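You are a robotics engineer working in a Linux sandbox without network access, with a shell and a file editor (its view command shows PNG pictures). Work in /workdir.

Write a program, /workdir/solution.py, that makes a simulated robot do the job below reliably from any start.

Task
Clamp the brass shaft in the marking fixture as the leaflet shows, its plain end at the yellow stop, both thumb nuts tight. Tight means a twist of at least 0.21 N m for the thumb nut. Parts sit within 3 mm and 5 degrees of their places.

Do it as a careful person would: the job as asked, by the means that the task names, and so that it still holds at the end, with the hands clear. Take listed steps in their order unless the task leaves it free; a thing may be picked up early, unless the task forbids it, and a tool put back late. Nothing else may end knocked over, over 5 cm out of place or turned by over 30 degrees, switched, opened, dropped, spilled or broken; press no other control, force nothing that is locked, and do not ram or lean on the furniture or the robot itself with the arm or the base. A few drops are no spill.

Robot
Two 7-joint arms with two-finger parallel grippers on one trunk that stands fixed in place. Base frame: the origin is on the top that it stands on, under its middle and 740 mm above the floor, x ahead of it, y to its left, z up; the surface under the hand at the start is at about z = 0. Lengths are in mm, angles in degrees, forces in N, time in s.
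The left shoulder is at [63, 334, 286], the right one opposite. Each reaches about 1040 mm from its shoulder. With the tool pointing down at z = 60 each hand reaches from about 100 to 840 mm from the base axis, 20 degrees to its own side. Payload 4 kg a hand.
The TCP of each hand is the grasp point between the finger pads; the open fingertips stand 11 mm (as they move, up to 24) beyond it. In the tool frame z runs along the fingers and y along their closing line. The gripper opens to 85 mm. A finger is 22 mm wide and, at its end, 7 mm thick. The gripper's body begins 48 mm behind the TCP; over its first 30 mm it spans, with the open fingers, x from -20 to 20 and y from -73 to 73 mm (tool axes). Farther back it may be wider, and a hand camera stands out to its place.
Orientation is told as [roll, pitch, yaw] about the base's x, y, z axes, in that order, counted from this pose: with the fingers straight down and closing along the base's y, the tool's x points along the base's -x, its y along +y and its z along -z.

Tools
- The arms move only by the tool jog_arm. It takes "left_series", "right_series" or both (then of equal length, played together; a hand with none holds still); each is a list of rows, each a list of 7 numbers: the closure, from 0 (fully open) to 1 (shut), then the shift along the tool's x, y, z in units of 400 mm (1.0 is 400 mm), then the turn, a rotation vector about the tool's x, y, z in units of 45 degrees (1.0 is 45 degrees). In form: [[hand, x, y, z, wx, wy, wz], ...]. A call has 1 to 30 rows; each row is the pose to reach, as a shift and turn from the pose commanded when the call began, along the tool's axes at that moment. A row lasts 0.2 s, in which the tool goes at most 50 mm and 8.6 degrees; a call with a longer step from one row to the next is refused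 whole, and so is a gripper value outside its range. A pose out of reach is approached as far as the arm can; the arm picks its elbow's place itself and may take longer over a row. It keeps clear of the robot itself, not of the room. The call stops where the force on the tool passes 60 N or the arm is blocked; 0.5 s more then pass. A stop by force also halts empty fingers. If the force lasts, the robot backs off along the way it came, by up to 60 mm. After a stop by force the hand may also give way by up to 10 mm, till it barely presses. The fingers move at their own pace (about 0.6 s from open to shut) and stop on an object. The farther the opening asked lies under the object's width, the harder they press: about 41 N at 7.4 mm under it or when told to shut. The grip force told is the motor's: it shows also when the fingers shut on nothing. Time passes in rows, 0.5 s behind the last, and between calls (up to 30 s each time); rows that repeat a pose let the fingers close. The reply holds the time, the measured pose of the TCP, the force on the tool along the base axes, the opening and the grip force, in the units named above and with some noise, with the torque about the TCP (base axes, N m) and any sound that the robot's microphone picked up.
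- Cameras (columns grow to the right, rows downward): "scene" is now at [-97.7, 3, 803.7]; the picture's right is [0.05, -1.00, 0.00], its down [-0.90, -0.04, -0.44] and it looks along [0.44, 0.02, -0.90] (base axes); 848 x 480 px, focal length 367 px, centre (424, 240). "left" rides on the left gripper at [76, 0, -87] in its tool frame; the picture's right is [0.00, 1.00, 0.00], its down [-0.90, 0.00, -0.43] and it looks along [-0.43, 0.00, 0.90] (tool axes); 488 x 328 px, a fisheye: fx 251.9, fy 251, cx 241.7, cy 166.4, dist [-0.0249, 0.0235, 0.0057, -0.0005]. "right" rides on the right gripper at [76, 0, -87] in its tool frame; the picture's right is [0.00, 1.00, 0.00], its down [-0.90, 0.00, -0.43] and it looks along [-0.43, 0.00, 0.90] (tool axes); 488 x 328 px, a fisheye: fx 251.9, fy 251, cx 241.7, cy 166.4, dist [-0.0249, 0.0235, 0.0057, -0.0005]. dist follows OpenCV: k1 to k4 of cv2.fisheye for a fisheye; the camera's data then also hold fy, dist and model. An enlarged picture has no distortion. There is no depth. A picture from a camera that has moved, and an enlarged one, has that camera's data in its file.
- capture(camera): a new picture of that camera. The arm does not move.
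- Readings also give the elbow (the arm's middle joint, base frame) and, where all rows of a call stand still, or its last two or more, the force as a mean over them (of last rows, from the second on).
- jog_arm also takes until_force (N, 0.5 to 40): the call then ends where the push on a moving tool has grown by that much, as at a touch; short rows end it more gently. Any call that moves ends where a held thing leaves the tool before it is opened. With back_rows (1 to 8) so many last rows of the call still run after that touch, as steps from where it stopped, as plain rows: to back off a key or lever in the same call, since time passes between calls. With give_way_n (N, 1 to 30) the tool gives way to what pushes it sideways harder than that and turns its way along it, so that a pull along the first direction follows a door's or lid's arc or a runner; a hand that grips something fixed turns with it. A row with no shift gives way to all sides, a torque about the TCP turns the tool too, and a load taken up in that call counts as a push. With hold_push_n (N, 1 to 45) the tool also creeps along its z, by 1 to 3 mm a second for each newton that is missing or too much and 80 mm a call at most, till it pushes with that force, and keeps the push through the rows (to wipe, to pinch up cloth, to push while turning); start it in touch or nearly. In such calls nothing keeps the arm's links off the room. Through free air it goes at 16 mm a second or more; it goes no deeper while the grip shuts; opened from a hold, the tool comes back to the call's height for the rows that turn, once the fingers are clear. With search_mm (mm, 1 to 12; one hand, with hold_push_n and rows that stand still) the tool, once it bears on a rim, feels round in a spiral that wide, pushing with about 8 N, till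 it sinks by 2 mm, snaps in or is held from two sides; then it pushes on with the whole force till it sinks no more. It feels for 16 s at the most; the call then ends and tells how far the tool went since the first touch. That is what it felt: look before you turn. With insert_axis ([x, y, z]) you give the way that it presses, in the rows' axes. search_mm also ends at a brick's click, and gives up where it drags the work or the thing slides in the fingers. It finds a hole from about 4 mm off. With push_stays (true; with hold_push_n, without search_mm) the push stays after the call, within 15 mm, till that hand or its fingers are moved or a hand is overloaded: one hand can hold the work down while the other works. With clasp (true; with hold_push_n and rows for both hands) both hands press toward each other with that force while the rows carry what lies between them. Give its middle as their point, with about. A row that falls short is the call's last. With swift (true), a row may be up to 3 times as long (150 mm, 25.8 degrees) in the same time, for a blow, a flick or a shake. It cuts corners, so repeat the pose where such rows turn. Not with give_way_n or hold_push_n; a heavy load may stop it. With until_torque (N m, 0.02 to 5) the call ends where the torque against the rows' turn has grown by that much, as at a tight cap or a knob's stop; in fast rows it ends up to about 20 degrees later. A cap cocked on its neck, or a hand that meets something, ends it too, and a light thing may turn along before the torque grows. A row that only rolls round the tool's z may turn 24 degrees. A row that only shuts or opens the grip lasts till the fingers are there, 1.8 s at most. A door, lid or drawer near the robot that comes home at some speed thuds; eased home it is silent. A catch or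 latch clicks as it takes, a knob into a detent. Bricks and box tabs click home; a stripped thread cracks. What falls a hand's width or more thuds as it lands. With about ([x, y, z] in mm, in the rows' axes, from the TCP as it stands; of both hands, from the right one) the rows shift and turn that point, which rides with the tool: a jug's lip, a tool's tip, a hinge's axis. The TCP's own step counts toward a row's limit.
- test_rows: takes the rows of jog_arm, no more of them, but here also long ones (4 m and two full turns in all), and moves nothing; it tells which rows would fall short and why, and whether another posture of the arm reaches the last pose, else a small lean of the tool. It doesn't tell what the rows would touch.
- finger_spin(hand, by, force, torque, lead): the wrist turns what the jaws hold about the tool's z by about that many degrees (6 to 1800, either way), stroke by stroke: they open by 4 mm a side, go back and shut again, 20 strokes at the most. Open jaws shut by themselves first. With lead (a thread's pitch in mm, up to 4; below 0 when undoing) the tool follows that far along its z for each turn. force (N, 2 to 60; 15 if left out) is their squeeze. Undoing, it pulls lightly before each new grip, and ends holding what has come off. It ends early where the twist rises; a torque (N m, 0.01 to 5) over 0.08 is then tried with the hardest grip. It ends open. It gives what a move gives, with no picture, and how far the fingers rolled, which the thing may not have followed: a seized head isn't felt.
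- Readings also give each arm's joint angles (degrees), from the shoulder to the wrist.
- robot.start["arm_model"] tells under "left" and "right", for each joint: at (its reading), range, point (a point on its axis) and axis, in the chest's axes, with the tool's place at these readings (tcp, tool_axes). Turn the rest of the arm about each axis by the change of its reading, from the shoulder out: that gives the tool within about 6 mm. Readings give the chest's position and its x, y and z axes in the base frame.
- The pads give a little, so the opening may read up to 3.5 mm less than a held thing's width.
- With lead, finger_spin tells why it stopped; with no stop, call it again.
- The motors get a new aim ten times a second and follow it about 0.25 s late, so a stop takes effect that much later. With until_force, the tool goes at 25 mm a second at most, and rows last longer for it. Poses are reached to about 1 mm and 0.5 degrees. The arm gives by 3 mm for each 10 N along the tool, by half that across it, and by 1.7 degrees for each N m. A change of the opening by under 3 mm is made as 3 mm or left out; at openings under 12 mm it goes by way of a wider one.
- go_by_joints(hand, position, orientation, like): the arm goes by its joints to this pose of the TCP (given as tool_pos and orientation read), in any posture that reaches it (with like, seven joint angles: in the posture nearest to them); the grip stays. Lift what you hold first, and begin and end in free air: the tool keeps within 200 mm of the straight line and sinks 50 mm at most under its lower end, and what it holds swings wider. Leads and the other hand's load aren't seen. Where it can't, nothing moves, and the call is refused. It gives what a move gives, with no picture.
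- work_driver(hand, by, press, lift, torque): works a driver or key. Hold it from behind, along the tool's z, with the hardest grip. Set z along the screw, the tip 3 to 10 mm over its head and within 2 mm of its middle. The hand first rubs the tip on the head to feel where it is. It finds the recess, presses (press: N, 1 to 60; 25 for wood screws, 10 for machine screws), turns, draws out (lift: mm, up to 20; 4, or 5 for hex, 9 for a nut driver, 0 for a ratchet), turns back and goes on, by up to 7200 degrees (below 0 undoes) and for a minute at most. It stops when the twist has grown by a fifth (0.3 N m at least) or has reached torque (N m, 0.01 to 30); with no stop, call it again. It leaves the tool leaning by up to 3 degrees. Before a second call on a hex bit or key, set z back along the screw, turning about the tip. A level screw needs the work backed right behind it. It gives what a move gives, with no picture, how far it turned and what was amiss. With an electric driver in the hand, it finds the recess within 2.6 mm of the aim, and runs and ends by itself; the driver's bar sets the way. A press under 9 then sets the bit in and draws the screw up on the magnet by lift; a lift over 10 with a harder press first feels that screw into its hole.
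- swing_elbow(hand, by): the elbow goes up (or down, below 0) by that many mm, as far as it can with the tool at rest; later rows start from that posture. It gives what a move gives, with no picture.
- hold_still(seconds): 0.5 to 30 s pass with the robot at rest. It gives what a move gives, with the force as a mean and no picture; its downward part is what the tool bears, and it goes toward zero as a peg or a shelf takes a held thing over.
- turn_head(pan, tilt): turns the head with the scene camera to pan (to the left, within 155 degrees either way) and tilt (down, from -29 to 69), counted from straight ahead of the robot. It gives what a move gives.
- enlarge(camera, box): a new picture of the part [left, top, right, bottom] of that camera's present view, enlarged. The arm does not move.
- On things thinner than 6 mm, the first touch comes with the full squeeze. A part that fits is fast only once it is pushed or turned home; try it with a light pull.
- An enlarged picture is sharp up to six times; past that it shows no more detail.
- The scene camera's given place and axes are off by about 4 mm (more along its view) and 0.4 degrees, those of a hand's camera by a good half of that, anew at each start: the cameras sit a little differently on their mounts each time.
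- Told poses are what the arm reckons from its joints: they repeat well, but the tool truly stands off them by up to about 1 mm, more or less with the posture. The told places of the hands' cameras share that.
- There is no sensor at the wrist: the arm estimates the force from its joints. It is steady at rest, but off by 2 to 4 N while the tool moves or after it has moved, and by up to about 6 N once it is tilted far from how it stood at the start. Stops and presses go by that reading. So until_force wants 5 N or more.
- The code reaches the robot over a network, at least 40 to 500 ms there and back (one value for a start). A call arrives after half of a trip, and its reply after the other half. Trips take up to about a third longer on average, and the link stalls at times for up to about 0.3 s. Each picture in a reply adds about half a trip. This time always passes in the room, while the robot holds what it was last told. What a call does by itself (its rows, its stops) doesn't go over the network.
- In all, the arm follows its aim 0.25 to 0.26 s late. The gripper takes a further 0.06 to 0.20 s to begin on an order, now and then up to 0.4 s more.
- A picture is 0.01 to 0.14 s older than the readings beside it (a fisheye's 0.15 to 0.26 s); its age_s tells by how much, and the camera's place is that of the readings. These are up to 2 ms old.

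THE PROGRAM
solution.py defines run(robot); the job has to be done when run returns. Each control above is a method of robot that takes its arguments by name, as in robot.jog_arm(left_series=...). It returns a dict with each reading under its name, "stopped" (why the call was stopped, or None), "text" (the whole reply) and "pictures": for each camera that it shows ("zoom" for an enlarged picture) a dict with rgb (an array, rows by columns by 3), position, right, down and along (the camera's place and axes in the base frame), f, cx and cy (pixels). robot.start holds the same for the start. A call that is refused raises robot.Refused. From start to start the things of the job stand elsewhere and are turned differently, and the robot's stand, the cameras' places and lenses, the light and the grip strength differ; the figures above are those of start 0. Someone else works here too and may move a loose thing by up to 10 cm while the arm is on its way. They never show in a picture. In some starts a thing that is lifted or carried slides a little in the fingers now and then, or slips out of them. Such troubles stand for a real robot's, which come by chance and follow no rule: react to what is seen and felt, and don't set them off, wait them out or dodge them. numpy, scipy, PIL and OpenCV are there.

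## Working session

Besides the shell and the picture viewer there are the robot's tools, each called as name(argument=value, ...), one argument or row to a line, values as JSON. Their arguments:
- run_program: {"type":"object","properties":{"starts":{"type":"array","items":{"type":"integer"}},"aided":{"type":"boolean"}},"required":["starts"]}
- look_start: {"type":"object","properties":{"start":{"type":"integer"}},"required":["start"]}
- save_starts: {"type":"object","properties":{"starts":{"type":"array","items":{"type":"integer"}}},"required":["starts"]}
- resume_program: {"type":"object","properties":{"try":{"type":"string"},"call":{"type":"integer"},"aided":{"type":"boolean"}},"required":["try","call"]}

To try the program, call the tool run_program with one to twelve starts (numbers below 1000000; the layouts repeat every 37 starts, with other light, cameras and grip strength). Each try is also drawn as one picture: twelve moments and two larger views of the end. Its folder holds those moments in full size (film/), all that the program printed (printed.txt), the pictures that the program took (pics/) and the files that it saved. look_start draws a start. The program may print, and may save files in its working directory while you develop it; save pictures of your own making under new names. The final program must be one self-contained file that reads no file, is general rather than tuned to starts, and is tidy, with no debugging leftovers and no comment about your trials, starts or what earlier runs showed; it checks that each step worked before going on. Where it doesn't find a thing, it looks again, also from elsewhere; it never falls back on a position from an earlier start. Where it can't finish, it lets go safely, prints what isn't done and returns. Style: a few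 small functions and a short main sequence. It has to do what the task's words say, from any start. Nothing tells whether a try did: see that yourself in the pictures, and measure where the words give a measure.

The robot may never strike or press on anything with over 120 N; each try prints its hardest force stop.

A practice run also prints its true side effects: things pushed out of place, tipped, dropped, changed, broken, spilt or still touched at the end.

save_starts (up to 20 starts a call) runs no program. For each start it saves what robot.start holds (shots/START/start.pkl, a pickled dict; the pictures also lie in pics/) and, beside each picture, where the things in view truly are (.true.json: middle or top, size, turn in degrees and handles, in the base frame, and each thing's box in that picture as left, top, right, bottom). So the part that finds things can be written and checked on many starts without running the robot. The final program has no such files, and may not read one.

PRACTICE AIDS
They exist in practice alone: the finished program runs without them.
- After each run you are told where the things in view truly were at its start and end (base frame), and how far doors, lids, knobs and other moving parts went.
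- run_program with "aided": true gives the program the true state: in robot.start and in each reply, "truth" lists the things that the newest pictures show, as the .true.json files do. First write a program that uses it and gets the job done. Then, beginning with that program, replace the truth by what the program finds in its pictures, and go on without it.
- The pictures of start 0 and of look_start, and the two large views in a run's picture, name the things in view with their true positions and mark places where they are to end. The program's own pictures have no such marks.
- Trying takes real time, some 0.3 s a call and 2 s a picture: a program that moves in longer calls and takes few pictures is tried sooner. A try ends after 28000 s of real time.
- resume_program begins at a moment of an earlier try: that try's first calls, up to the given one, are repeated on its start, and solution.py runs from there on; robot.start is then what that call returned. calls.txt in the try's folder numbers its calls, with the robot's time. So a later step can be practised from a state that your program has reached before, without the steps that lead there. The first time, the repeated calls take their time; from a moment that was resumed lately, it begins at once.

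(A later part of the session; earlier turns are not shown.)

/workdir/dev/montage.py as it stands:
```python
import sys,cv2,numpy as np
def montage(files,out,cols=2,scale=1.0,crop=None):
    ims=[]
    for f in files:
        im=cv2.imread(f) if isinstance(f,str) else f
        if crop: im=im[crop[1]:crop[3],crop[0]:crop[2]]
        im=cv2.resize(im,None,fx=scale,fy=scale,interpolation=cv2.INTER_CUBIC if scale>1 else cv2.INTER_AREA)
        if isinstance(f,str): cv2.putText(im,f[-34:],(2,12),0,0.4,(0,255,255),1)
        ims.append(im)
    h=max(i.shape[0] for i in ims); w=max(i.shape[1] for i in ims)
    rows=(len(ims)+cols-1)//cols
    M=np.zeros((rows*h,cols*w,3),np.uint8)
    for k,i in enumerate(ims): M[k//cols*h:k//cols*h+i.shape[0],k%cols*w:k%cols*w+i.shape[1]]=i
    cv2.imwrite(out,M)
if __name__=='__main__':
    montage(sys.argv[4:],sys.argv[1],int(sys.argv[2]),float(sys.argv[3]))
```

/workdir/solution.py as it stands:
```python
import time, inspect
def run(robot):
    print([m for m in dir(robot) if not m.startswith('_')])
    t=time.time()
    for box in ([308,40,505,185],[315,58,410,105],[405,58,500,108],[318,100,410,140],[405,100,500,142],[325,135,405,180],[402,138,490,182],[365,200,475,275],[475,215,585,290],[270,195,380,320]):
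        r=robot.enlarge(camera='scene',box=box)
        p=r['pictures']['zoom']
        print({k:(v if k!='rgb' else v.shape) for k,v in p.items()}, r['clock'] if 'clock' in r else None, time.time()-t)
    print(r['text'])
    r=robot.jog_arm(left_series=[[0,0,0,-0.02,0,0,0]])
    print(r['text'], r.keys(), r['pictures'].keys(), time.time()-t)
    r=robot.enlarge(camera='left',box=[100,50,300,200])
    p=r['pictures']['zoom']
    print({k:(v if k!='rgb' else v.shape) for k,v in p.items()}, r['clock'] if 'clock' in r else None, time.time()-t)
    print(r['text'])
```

run_program(
  starts=[3],
)

```text
start 3: the program ran to its end; ended at 9 s after 12 calls; force stops 0; side effects: none; picture: runs/004_start3/film.png
truly, at the start (base frame, mm): end stop middle [174.0, 177.0, 10.0], turned -45.0 degrees; turned brass shaft middle [275.0, -213.0, 23.0], turned -90.0 degrees; vee block middle [87.0, 190.0, 21.0], turned -32.0 degrees; heel post middle [137.0, 226.0, 27.0], turned 2.0 degrees; clamp strap middle [106.0, -111.0, 8.0], turned 22.0 degrees; thick washer middle [213.0, -149.0, 9.0], turned -91.0 degrees; vee block middle [404.0, 3.0, 21.0], turned -97.0 degrees; heel post middle [88.0, 410.0, 27.0], turned 162.0 degrees; clamp strap middle [420.0, -242.0, 8.0], turned 33.0 degrees; thick washer middle [229.0, -218.0, 9.0], turned -99.0 degrees; thumb nut middle [130.0, -201.0, 8.0], turned -15.0 degrees; thumb nut middle [144.0, -288.0, 8.0], turned -135.0 degrees; leaflet middle [539.0, 103.0, 133.0], turned -90.0 degrees
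truly, at the end (base frame, mm): end stop middle [174.0, 177.0, 10.0], turned -45.0 degrees; turned brass shaft middle [275.0, -213.0, 23.0], turned -90.0 degrees; vee block middle [87.0, 190.0, 21.0], turned -32.0 degrees; heel post middle [137.0, 226.0, 27.0], turned 2.0 degrees; clamp strap middle [106.0, -111.0, 8.0], turned 22.0 degrees; thick washer middle [213.0, -149.0, 9.0], turned -91.0 degrees; vee block middle [404.0, 3.0, 21.0], turned -97.0 degrees; heel post middle [88.0, 410.0, 27.0], turned 162.0 degrees; clamp strap middle [420.0, -242.0, 8.0], turned 33.0 degrees; thick washer middle [229.0, -218.0, 9.0], turned -99.0 degrees; thumb nut middle [130.0, -201.0, 8.0], turned -15.0 degrees; thumb nut middle [144.0, -288.0, 8.0], turned -135.0 degrees; leaflet middle [539.0, 103.0, 133.0], turned -90.0 degrees
48, 3)} None 9.545468091964722
{'position': array([-100.8,    4.4,  801.2]), 'right': array([ 0.0751, -0.9972,  0.    ]), 'down': array([-0.9139, -0.0689, -0.4   ]), 'along': array([ 0.3989,  0.0301, -0.9165]), 'f': 2307.2, 'cx': 449.6, 'cy': 256.0, 'age_s': 0.097, 'rgb': (480, 848, 3)} None 11.116211652755737
{'position': array([-100.8,    4.4,  801.2]), 'right': array([ 0.0751, -0.9972,  0.    ]), 'down': array([-0.9139, -0.0689, -0.4   ]), 'along': array([ 0.3989,  0.0301, -0.9165]), 'f': 2307.2, 'cx': -254.4, 'cy': 160.0, 'age_s': 0.106, 'rgb': (480, 848, 3)} None 12.745058059692383
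{'position': array([-100.8,    4.4,  801.2]), 'right': array([ 0.0751, -0.9972,  0.    ]), 'down': array([-0.9139, -0.0689, -0.4   ]), 'along': array([ 0.3989,  0.0301, -0.9165]), 'f': 1384.3, 'cx': 804.2, 'cy': 172.8, 'age_s': 0.102, 'rgb': (480, 848, 3)} None 14.259710550308228
3.84 times; it has an f, cx and cy of its own
clock: 8.1
left_tool_pos: [448.0, 308.8, 351.4]
left_orientation: [0.2, -0.2, 0.0]
left_ft_force: [-0.4, 1.2, -0.3]
left_torque: [-0.25, 0.1, -0.17]
left_grip_width: 85.2
left_grip_force: 0.0
left_joint angles: [58.2, 20.9, 78.7, 88.4, -20.4, 87.3, -159.4]
left_elbow: [150.8, 203.0, 677.1]
right_tool_pos: [454.4, -69.9, 377.9]
right_orientation: [0.0, 0.0, 0.0]
right_ft_force: [-0.1, 0.2, 0.0]
right_torque: [-0.03, -0.02, 0.0]
right_grip_width: 85.2
right_grip_force: 0.0
right_joint angles: [24.0, 23.0, -15.4, 65.4, 5.9, 92.4, 142.0]
right_elbow: [211.1, -268.8, 673.9]
left joints allow a turn about the tool's z of: [350.0, -50.0]
chest position: [-0.0, -0.0, 285.8]
chest axes: [[1.0, 0.0, 0.0], [0.0, 1.0, 0.0], [0.0, 0.0, 1.0]]
head pan, tilt: [4.3, 66.4] dict_keys(['stopped', 'text', 'clock', 'left_tool_pos', 'left_orientation', 'left_ft_force', 'left_torque', 'left_grip_width', 'left_grip_force', 'left_joint angles', 'left_elbow', 'right_tool_pos', 'right_orientation', 'right_ft_force', 'right_torque', 'right_grip_width', 'right_grip_force', 'right_joint angles', 'right_elbow', "left joints allow a turn about the tool's z of", 'chest position', 'chest axes', 'head pan, tilt', 'pictures']) dict_keys([]) 15.568314790725708
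{'position': array([372.8, 309.1, 439.1]), 'right': array([-2.0e-04,  1.0e+00,  1.7e-03]), 'down': array([ 9.022e-01, -6.000e-04,  4.314e-01]), 'along': array([ 0.4314,  0.0017, -0.9022]), 'f': 513.1, 'cx': 356.4, 'cy': 351.8, 'age_s': 0.212, 'rgb': (488, 488, 3)} None 17.165229320526123
2.04 times; it has an f, cx and cy of its own
```

```bash
cd /workdir; ls -R runs/004_start3; cat runs/004_start3/printed.txt | head -5 | cut -c1-600; cat runs/004_start3/calls.txt
```

```text
runs/004_start3:
calls.txt
film
film.png
pics
printed.txt
solution.py

runs/004_start3/film:
00_0s.png
01_0s.png
02_0s.png
03_5s.png
04_5s.png
05_5s.png
06_5s.png
07_5s.png
08_5s.png
09_9s.png
10_9s.png
11_9s.png

runs/004_start3/pics:
000_left.json
000_left.png
000_right.json
000_right.png
000_scene.json
000_scene.png
001_zoom.json
001_zoom.png
002_zoom.json
002_zoom.png
003_zoom.json
003_zoom.png
004_zoom.json
004_zoom.png
005_zoom.json
005_zoom.png
006_zoom.json
006_zoom.png
007_zoom.json
007_zoom.png
008_zoom.json
008_zoom.png
010_zoom.json
010_zoom.png
011_zoom.json
011_zoom.png
013_zoom.json
013_zoom.png
['Refused', 'start']
{'position': array([-100.8,    4.4,  801.2]), 'right': array([ 0.0752, -0.9972,  0.    ]), 'down': array([-0.9139, -0.0689, -0.4   ]), 'along': array([ 0.3989,  0.0301, -0.9165]), 'f': 1193.4, 'cx': 481.9, 'cy': 662.1, 'age_s': 0.086, 'rgb': (480, 848, 3)} None 1.4366726875305176
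{'position': array([-100.8,    4.4,  801.2]), 'right': array([ 0.0751, -0.9972,  0.    ]), 'down': array([-0.9139, -0.0689, -0.4   ]), 'along': array([ 0.3989,  0.03  , -0.9165]), 'f': 3217.9, 'cx': 973.0, 'cy': 1654.8, 'age_s': 0.105, 'rgb': (480, 848, 3)} None 2.736603260040283
{'position': array([-100.8,    4.4,  801.2]), 'right': array([ 0.0751, -0.9972,  0.    ]), 'down': array([-0.9139, -0.0689, -0.4   ]), 'along': array([ 0.3989,  0.0301, -0.9165]), 'f': 3217.9, 'cx': 169.6, 'cy': 1641.4, 'age_s': 0.09, 'rgb': (480, 848, 3)} None 3.961516857147217
{'position': array([-100.8,    4.4,  801.2]), 'right': array([ 0.0751, -0.9972,  0.    ]), 'down': array([-0.9139, -0.0689, -0.4   ]), 'along': array([ 0.3989,  0.0301, -0.9165]), 'f': 3322.8, 'cx': 977.0, 'cy': 1346.1, 'age_s': 0.099, 'rgb': (480, 848, 3)} None 5.253108263015747
1 0.3 s enlarge
2 1.0 s enlarge
3 1.7 s enlarge
4 2.4 s enlarge
5 3.1 s enlarge
6 3.9 s enlarge
7 4.6 s enlarge
8 5.3 s enlarge
9 6.0 s enlarge
10 6.7 s enlarge
11 8.1 s jog_arm
12 8.6 s enlarge
```

View /workdir/runs/004_start3/pics/001_zoom.png

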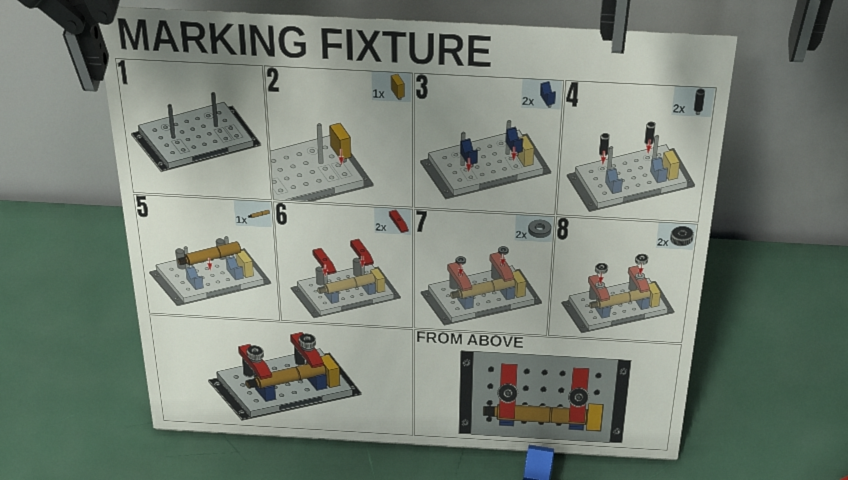

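```bash
cd /workdir/runs/004_start3/pics; python3 /workdir/dev/montage.py /tmp/m1.png 2 1 00[2-7]_zoom.png;  python3 /workdir/dev/montage.py /tmp/m2.png 2 1 008_zoom.png 01*_zoom.png
```

```text
(no output)
```

View /tmp/m1.png

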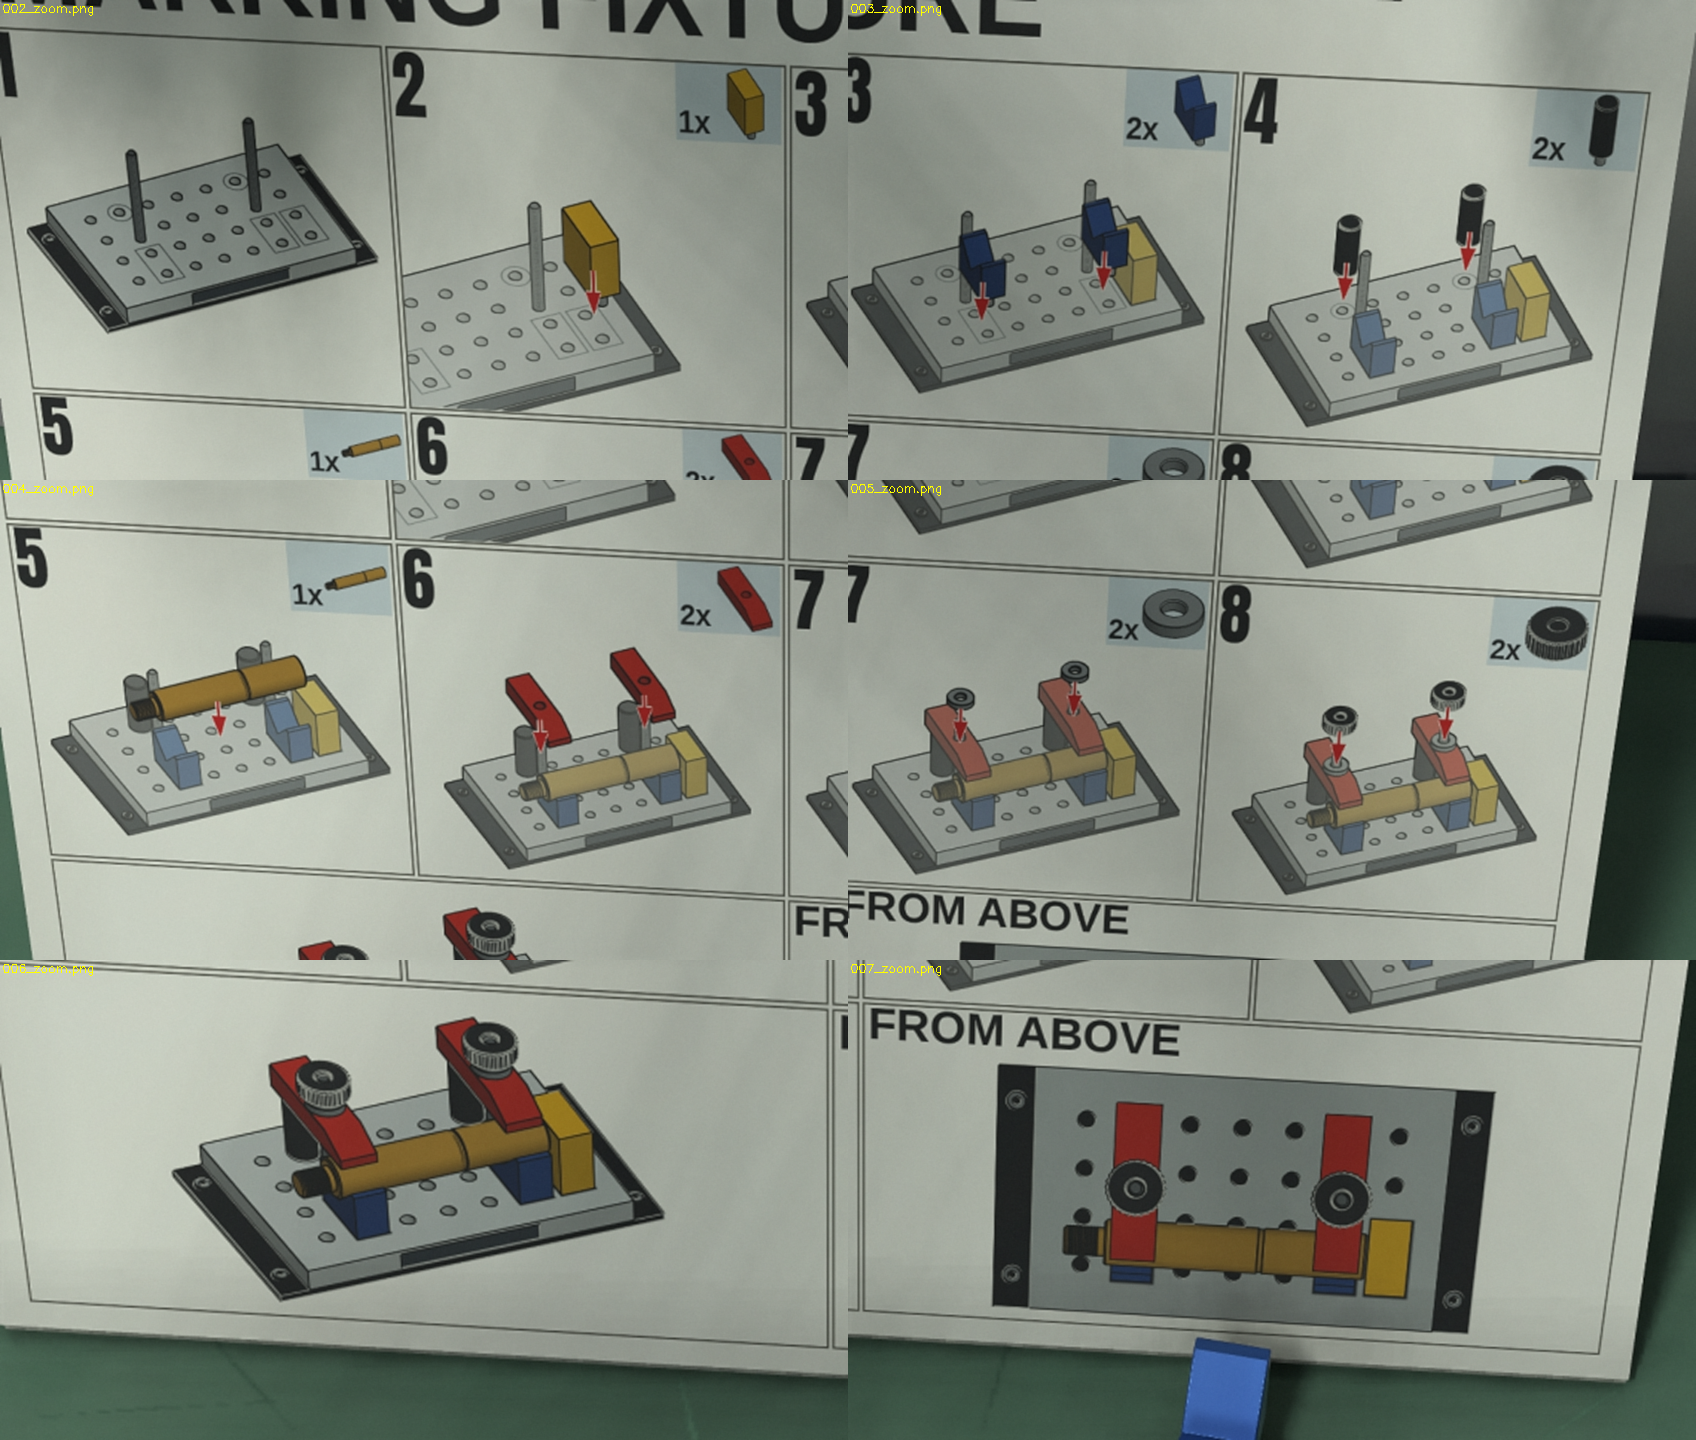

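View /tmp/m2.png

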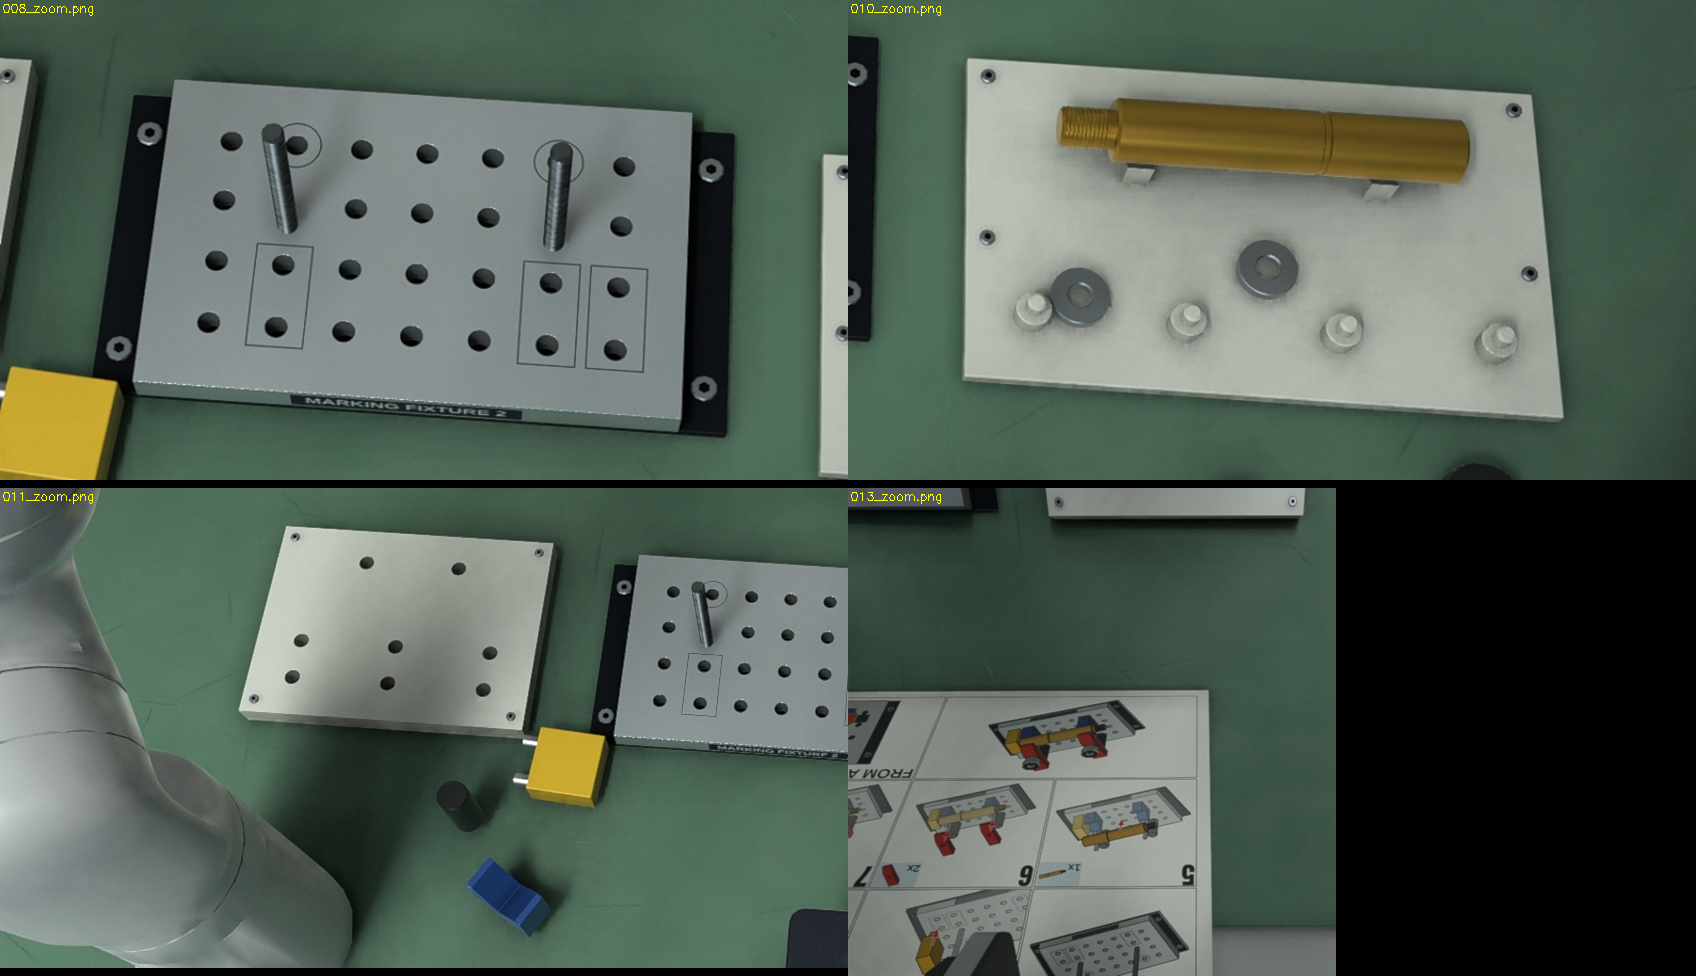

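View /workdir/runs/004_start3/film.png

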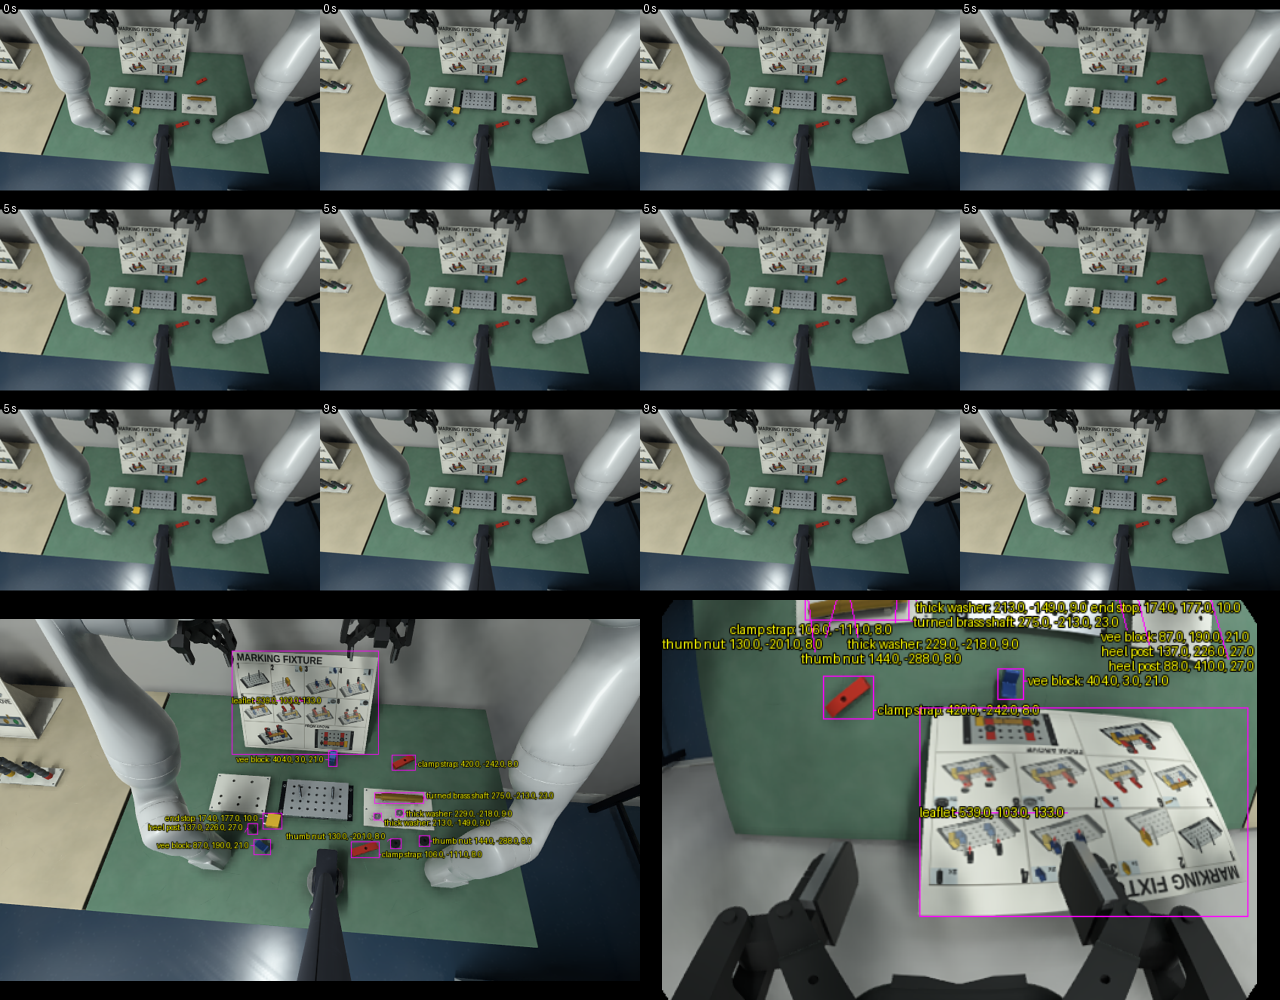

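```bash
cd /workdir; cat > dev/base0.py <<'E'
import time, pickle, os
import numpy as np, cv2
from scipy.spatial.transform import Rotation as Rot
R0=np.diag([-1.,1.,-1.])
def ori(yaw=0,pitch=0,roll=0): return Rot.from_euler('xyz',[roll,pitch,yaw],degrees=True).as_matrix()@R0
class Arm:
    def __init__(s,robot,side):
        s.robot=robot; s.side=side; s.closure=0; s.note(robot.start)
    def note(s,r):
        s.r=r
        s.p=np.array(r[s.side+'_tool_pos'],float)
        s.R=Rot.from_euler('xyz',r[s.side+'_orientation'],degrees=True).as_matrix()@R0
        s.w=r[s.side+'_grip_width']; s.f=np.array(r[s.side+'_ft_force']); s.q=r[s.side+'_joint angles']
        return r
    def jog(s,rows,**k):
        return s.note(s.robot.jog_arm(**{s.side+'_series':[[float(v) for v in r] for r in rows]},**k))
    def move(s,p=None,R=None,step=40,turn=8,**k):
        p=s.p if p is None else np.array(p,float); R=s.R if R is None else R
        d=s.R.T@(p-s.p); w=Rot.from_matrix(s.R.T@R).as_rotvec(degrees=True)
        n=int(max(1,np.ceil(np.linalg.norm(d)/step),np.ceil(np.linalg.norm(w)/turn)))
        rows=[[s.closure,*(d*i/n/400),*(w*i/n/45)] for i in range(1,n+1)]
        r=s.jog(rows,**k)
        if r['stopped']: print('stopped',r['stopped'])
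        return r
    def grip(s,w):
        s.closure=float(np.clip(1-w/85,0,1))
        return s.jog([[s.closure,0,0,0,0,0,0]])
    def zoom(s,pt,half=60,cam=None):
        cam=cam or s.side
        d=s.R.T@(np.array(pt,float)-s.p)-[76,0,-87]
        c=np.array([[0,1,0],[-0.903,0,-0.429],[-0.429,0,0.903]])@d
        th=np.arctan2(np.hypot(c[0],c[1]),c[2]); u=np.array([241.7,166.4])+251.5*th*c[:2]/max(1e-9,np.hypot(c[0],c[1]))
        box=[int(u[0]-half),int(u[1]-half),int(u[0]+half),int(u[1]+half)]
        return s.robot.enlarge(camera=cam,box=box)['pictures']['zoom']
    def show(s,tag=''):
        print(tag,s.side,s.p,s.r[s.side+'_orientation'],'w',s.w,'f',s.f,'q',s.q,'t',s.r['clock'])
E
cat dev/base0.py - > solution.py <<'E'
def run(robot):
    print(os.getcwd(), os.path.exists('/workdir/dev/base0.py'))
    L=Arm(robot,'left'); Rr=Arm(robot,'right')
    t=time.time()
    Rr.move([300,-120,300]); Rr.show(); print(time.time()-t)
    Rr.move([260,10,160]); Rr.show(); print(time.time()-t)
    print(Rr.r['text'])
    r=robot.capture(camera='right'); print(r['text'], r.keys())
    r=robot.enlarge(camera='right',box=[0,0,488,328]); print(r['text'], r['pictures']['zoom']['rgb'].shape)
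    r=robot.enlarge(camera='right',box=[100,0,388,200]); print(r['text'], r['pictures']['zoom']['rgb'].shape)
    r=robot.enlarge(camera='right',box=[0,0,100,100]); print(r['text'], r['pictures']['zoom']['rgb'].shape)
    r=robot.enlarge(camera='right',box=[200,60,281,141]); print(r['text'], r['pictures']['zoom']['rgb'].shape)
    print(time.time()-t)
    for w in (60,40,30,20,10,0,85):
        Rr.grip(w); Rr.show(w)
    print(time.time()-t)
    for yaw in (90,180):
        Rr.move(R=ori(yaw)); Rr.show(); print(Rr.r['text'].split('\n')[-4])
        robot.enlarge(camera='right',box=[100,0,388,200])
    print(time.time()-t)
    r=robot.test_rows(right_series=[[0,0,0,0,0,0,2],[0,0,0,0,0,0,4],[0,0,0,0,0,0,6]]); print(r)
    r=robot.test_rows(right_series=[[0,0,0,0,0,0,-2],[0,0,0,0,0,0,-4],[0,0,0,0,0,0,-6]]); print(r)
    r=robot.test_rows(right_series=[[0,-0.5,0,0,0,0,0],[0,-0.6,0,0.2,0,0,0]]); print(r)
    print(time.time()-t)
E
```

```text
(no output)
```

run_program(
  starts=[3],
)

```text
start 3: the program ran to its end; ended at 27 s after 21 calls; force stops 0; side effects: none; picture: runs/005_start3/film.png
truly, at the start (base frame, mm): end stop middle [174.0, 177.0, 10.0], turned -45.0 degrees; turned brass shaft middle [275.0, -213.0, 23.0], turned -90.0 degrees; vee block middle [87.0, 190.0, 21.0], turned -32.0 degrees; heel post middle [137.0, 226.0, 27.0], turned 2.0 degrees; clamp strap middle [106.0, -111.0, 8.0], turned 22.0 degrees; thick washer middle [213.0, -149.0, 9.0], turned -91.0 degrees; vee block middle [404.0, 3.0, 21.0], turned -97.0 degrees; heel post middle [88.0, 410.0, 27.0], turned 162.0 degrees; clamp strap middle [420.0, -242.0, 8.0], turned 33.0 degrees; thick washer middle [229.0, -218.0, 9.0], turned -99.0 degrees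; thumb nut middle [130.0, -201.0, 8.0], turned -15.0 degrees; thumb nut middle [144.0, -288.0, 8.0], turned -135.0 degrees; leaflet middle [539.0, 103.0, 133.0], turned -90.0 degrees
truly, at the end (base frame, mm): end stop middle [174.0, 177.0, 10.0], turned -45.0 degrees; turned brass shaft middle [275.0, -213.0, 23.0], turned -90.0 degrees; vee block middle [87.0, 190.0, 21.0], turned -32.0 degrees; heel post middle [137.0, 226.0, 27.0], turned 2.0 degrees; clamp strap middle [106.0, -111.0, 8.0], turned 22.0 degrees; thick washer middle [213.0, -149.0, 9.0], turned -91.0 degrees; vee block middle [404.0, 3.0, 21.0], turned -97.0 degrees; heel post middle [88.0, 410.0, 27.0], turned 162.0 degrees; clamp strap middle [420.0, -242.0, 8.0], turned 33.0 degrees; thick washer middle [229.0, -218.0, 9.0], turned -99.0 degrees; thumb nut middle [130.0, -201.0, 8.0], turned -15.0 degrees; thumb nut middle [144.0, -288.0, 8.0], turned -135.0 degrees; leaflet middle [539.0, 103.0, 133.0], turned -90.0 degrees
[42.2, 24.3, -23.4, 108.2, 12.4, 50.2, 108.2]
right_elbow: [191.1, -220.0, 669.9]
right joints allow a turn about the tool's z of: [340.0, -120.0]
chest position: [-0.0, -0.0, 285.8]
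chest axes: [[1.0, 0.0, 0.0], [0.0, 1.0, 0.0], [0.0, 0.0, 1.0]]
head pan, tilt: [4.3, 66.4]
taken dict_keys(['stopped', 'text', 'taken', 'pictures'])
0.45 times; it has an f, cx and cy of its own (488, 488, 3)
1.23 times; it has an f, cx and cy of its own (488, 488, 3)
1.05 times; it has an f, cx and cy of its own (488, 488, 3)
5.43 times; it has an f, cx and cy of its own (488, 488, 3)
13.876229047775269
60 right [259.7  10.4 159.8] [0.0, 0.0, 0.0] w 60.0 f [-0.6  0.2  0.1] q [42.0, 24.1, -23.5, 108.4, 12.3, 49.9, 108.4] t 8.8
40 right [259.7  10.4 159.8] [0.0, 0.0, 0.0] w 39.9 f [-0.7  0.1  0.3] q [42.0, 24.1, -23.5, 108.4, 12.3, 49.9, 108.4] t 10.3
30 right [259.7  10.4 159.8] [0.0, 0.0, 0.0] w 30.0 f [-0.5  0.   0.3] q [42.0, 24.1, -23.5, 108.4, 12.3, 49.9, 108.4] t 11.9
20 right [259.7  10.4 159.8] [0.0, 0.0, 0.0] w 20.1 f [-0.5  0.2  0.4] q [42.0, 24.1, -23.5, 108.4, 12.3, 49.9, 108.4] t 13.3
10 right [259.7  10.4 159.8] [0.0, 0.0, 0.0] w 9.9 f [-0.6  0.   0.3] q [42.0, 24.1, -23.5, 108.4, 12.3, 49.9, 108.4] t 14.7
0 right [259.7  10.4 159.8] [0.0, 0.0, 0.0] w 0.0 f [-0.6  0.   0.3] q [42.0, 24.1, -23.5, 108.4, 12.3, 49.9, 108.4] t 16.0
85 right [259.7  10.4 159.8] [0.0, 0.0, 0.0] w 85.2 f [-0.5  0.2  0.4] q [42.0, 24.1, -23.5, 108.4, 12.3, 49.9, 108.4] t 17.8
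25.887466192245483
 right [260.1  10.1 160.5] [0.1, 0.0, 90.0] w 85.2 f [ 0.2  0.9 -1.2] q [19.6, 35.2, -59.4, 107.6, 35.6, 58.1, 175.5] t 21.1
right joints allow a turn about the tool's z of: [360.0, -30.0]
 right [259.7  10.8 160.1] [-0.1, -0.2, 129.6] w 85.2 f [-0.5 -0.8 -0.4] q [22.0, 86.2, -120.5, 107.8, 75.9, 117.2, 175.2] t 24.2
right joints allow a turn about the tool's z of: [360.0, 0.0]
36.86158490180969
{'stopped': None, 'text': 'every row is in reach', 'every row is in reach': '', 'pictures': {}}
{'stopped': None, 'text': 'right hand would fall short: row 1, 2 (row 1: joint 6, 7 at its end (1 is at the shoulder); short by 1.0 mm and 90.0 degrees; another posture of the arm reaches the last pose)', 'right hand would fall short': 'row 1, 2 (row 1: joint 6, 7 at its end (1 is at the shoulder); short by 1.0 mm and 90.0 degrees; another posture of the arm reaches the last pose)', 'pictures': {}}
{'stopped': None, 'text': 'every row is in reach', 'every row is in reach': '', 'pictures': {}}
39.50930619239807
```

```bash
cd /workdir/runs/005_start3; head -5 printed.txt; ls pics; for f in pics/*zoom.json; do cat $f; echo; done; python3 /workdir/dev/montage.py /tmp/m1.png 4 1 pics/00[1-9]*.png pics/01*.png
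```

```text
/workdir/runs/005_start3 True
 right [ 299.7 -120.4  300. ] [0.0, -0.1, 0.0] w 85.2 f [0.5 0.3 0. ] q [22.8, 3.3, -19.2, 104.8, 1.2, 72.0, 137.7] t 1.9
2.202221632003784
 right [259.9  10.9 159.7] [-0.2, 0.0, 0.0] w 85.2 f [ 0.  -0.8 -0.3] q [42.2, 24.3, -23.4, 108.2, 12.4, 50.2, 108.2] t 3.9
4.30850625038147
000_left.json
000_left.png
000_right.json
000_right.png
000_scene.json
000_scene.png
003_right.json
003_right.png
004_zoom.json
004_zoom.png
006_zoom.json
006_zoom.png
007_zoom.json
007_zoom.png
008_zoom.json
008_zoom.png
020_zoom.json
020_zoom.png
022_zoom.json
022_zoom.png
{"position": [183.4, 9.6, 246.5], "right": [0.0002, 1.0, -0.0012], "down": [0.9032, 0.0004, 0.4291], "along": [0.4291, -0.0012, -0.9032], "f": 113.8, "cx": 243.8, "cy": 243.8, "age_s": 0.254}
{"position": [183.4, 9.6, 246.5], "right": [0.0002, 1.0, -0.0013], "down": [0.9033, 0.0004, 0.429], "along": [0.429, -0.0014, -0.9033], "f": 310.2, "cx": 238.7, "cy": 362.1, "age_s": 0.229}
{"position": [183.4, 9.6, 246.5], "right": [0.0003, 1.0, -0.0014], "down": [0.9033, 0.0004, 0.429], "along": [0.429, -0.0014, -0.9033], "f": 265.6, "cx": 569.4, "cy": 569.4, "age_s": 0.248}
{"position": [183.4, 9.6, 246.5], "right": [0.0002, 1.0, -0.0013], "down": [0.9033, 0.0004, 0.429], "along": [0.429, -0.0014, -0.9033], "f": 1368.0, "cx": 250.8, "cy": 626.7, "age_s": 0.247}
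{"position": [259.0, -65.9, 247.1], "right": [-1.0, 0.002, 0.0036], "down": [0.0035, 0.9033, 0.4291], "along": [-0.0023, 0.4291, -0.9033], "f": 310.2, "cx": 238.7, "cy": 362.1, "age_s": 0.238}
{"position": [306.7, -48.3, 246.9], "right": [-0.7711, -0.6367, -0.0005], "down": [-0.5747, 0.6957, 0.431], "along": [-0.2741, 0.3327, -0.9024], "f": 310.2, "cx": 238.7, "cy": 362.1, "age_s": 0.243}[ WARN:0@0.063] global loadsave.cpp:275 findDecoder imread_('pics/01*.png'): can't open/read file: check file path/integrity
Traceback (most recent call last):
  File "/workdir/dev/montage.py", line 16, in <module>
    montage(sys.argv[4:],sys.argv[1],int(sys.argv[2]),float(sys.argv[3]))
    ~~~~~~~^^^^^^^^^^^^^^^^^^^^^^^^^^^^^^^^^^^^^^^^^^^^^^^^^^^^^^^^^^^^^^
  File "/workdir/dev/montage.py", line 7, in montage
    im=cv2.resize(im,None,fx=scale,fy=scale,interpolation=cv2.INTER_CUBIC if scale>1 else cv2.INTER_AREA)
cv2.error: OpenCV(4.12.0) /io/opencv/modules/imgproc/src/resize.cpp:4208: error: (-215:Assertion failed) !ssize.empty() in function 'resize'
```

View /tmp/m1.png

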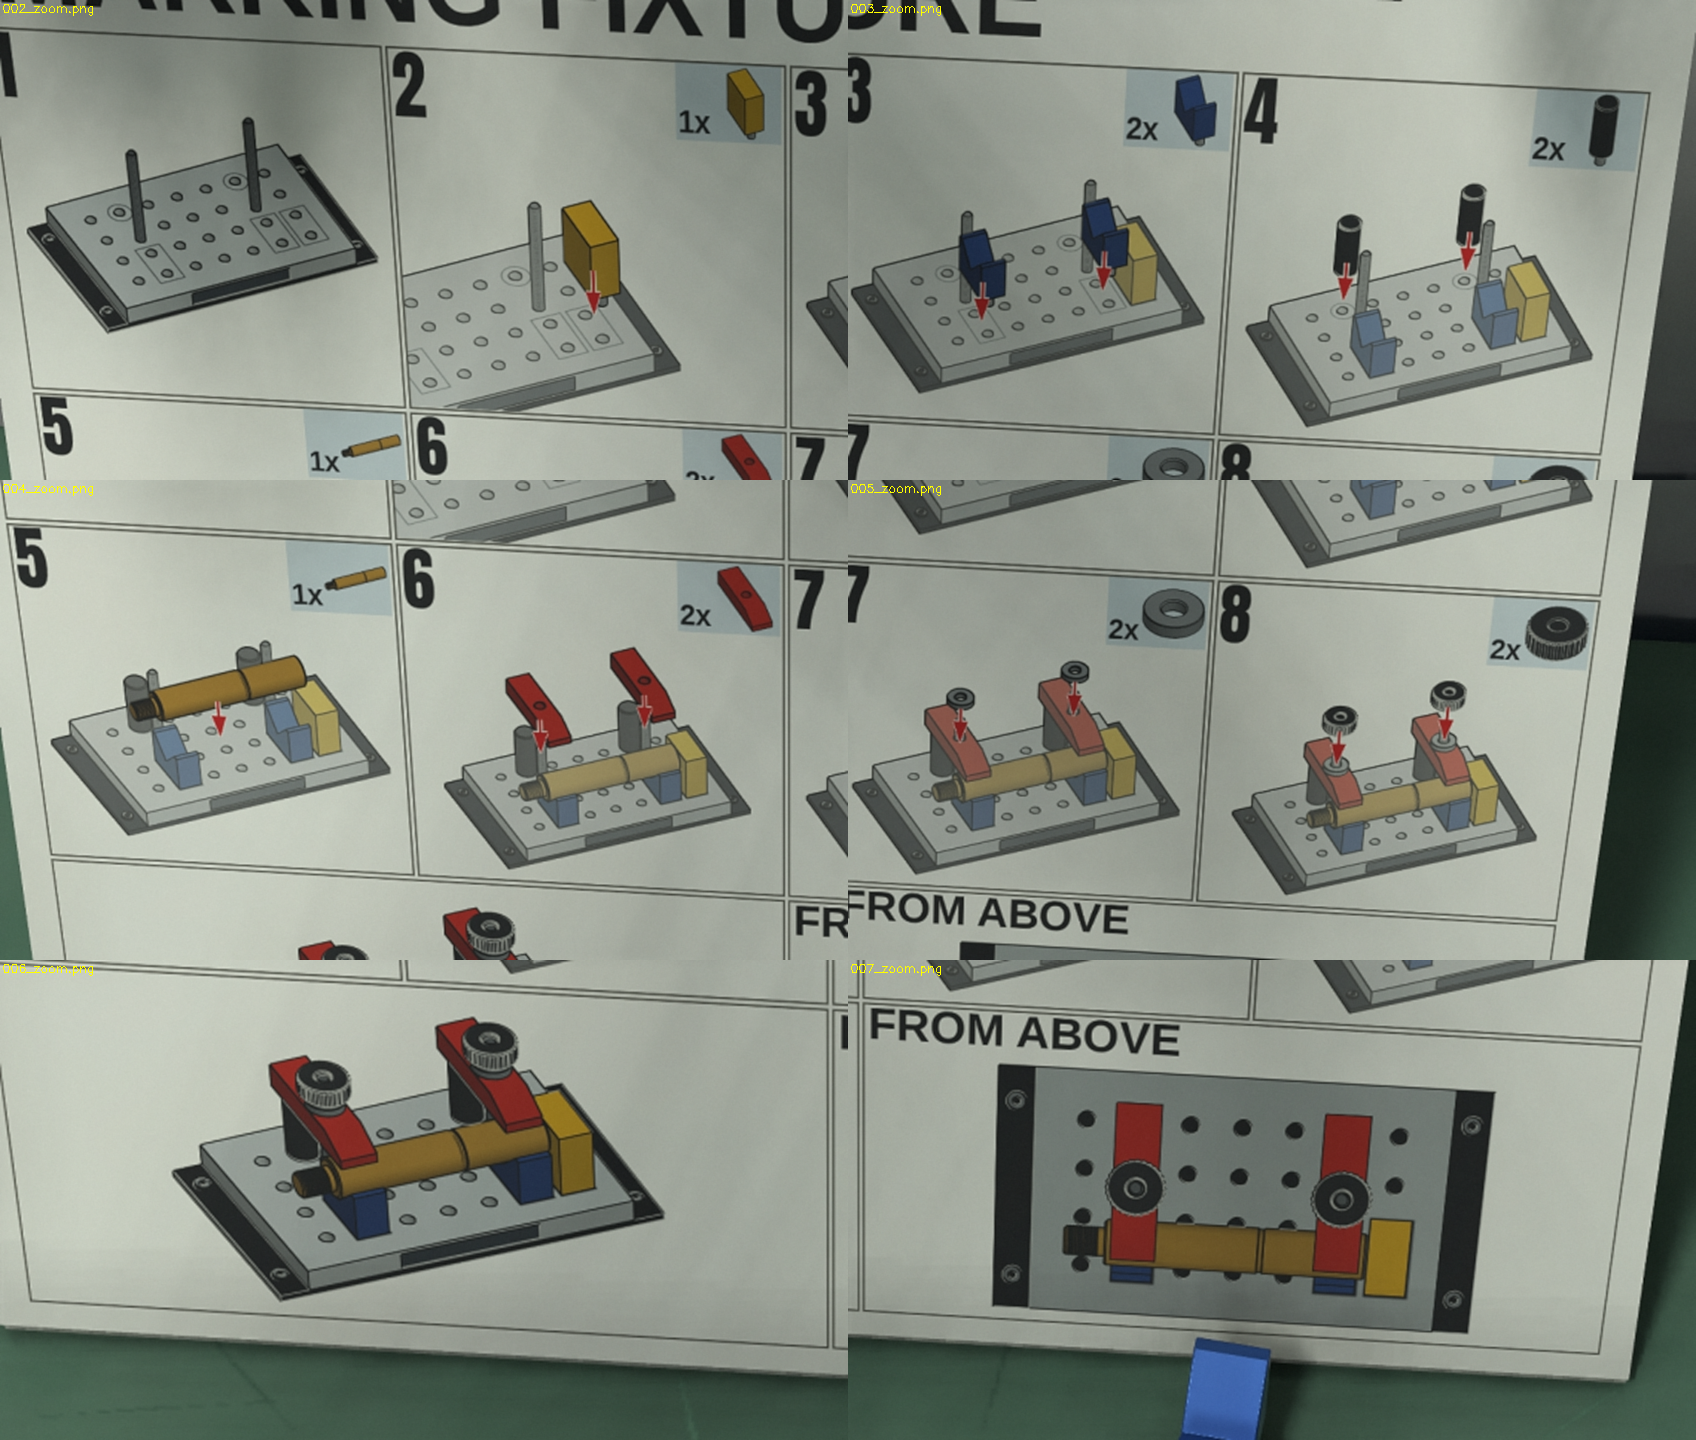

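```bash
cd /workdir/runs/005_start3; python3 /workdir/dev/montage.py /tmp/m1.png 3 1 pics/003*.png pics/00[467]*.png pics/008*.png pics/020*.png
```

```text
(no output)
```

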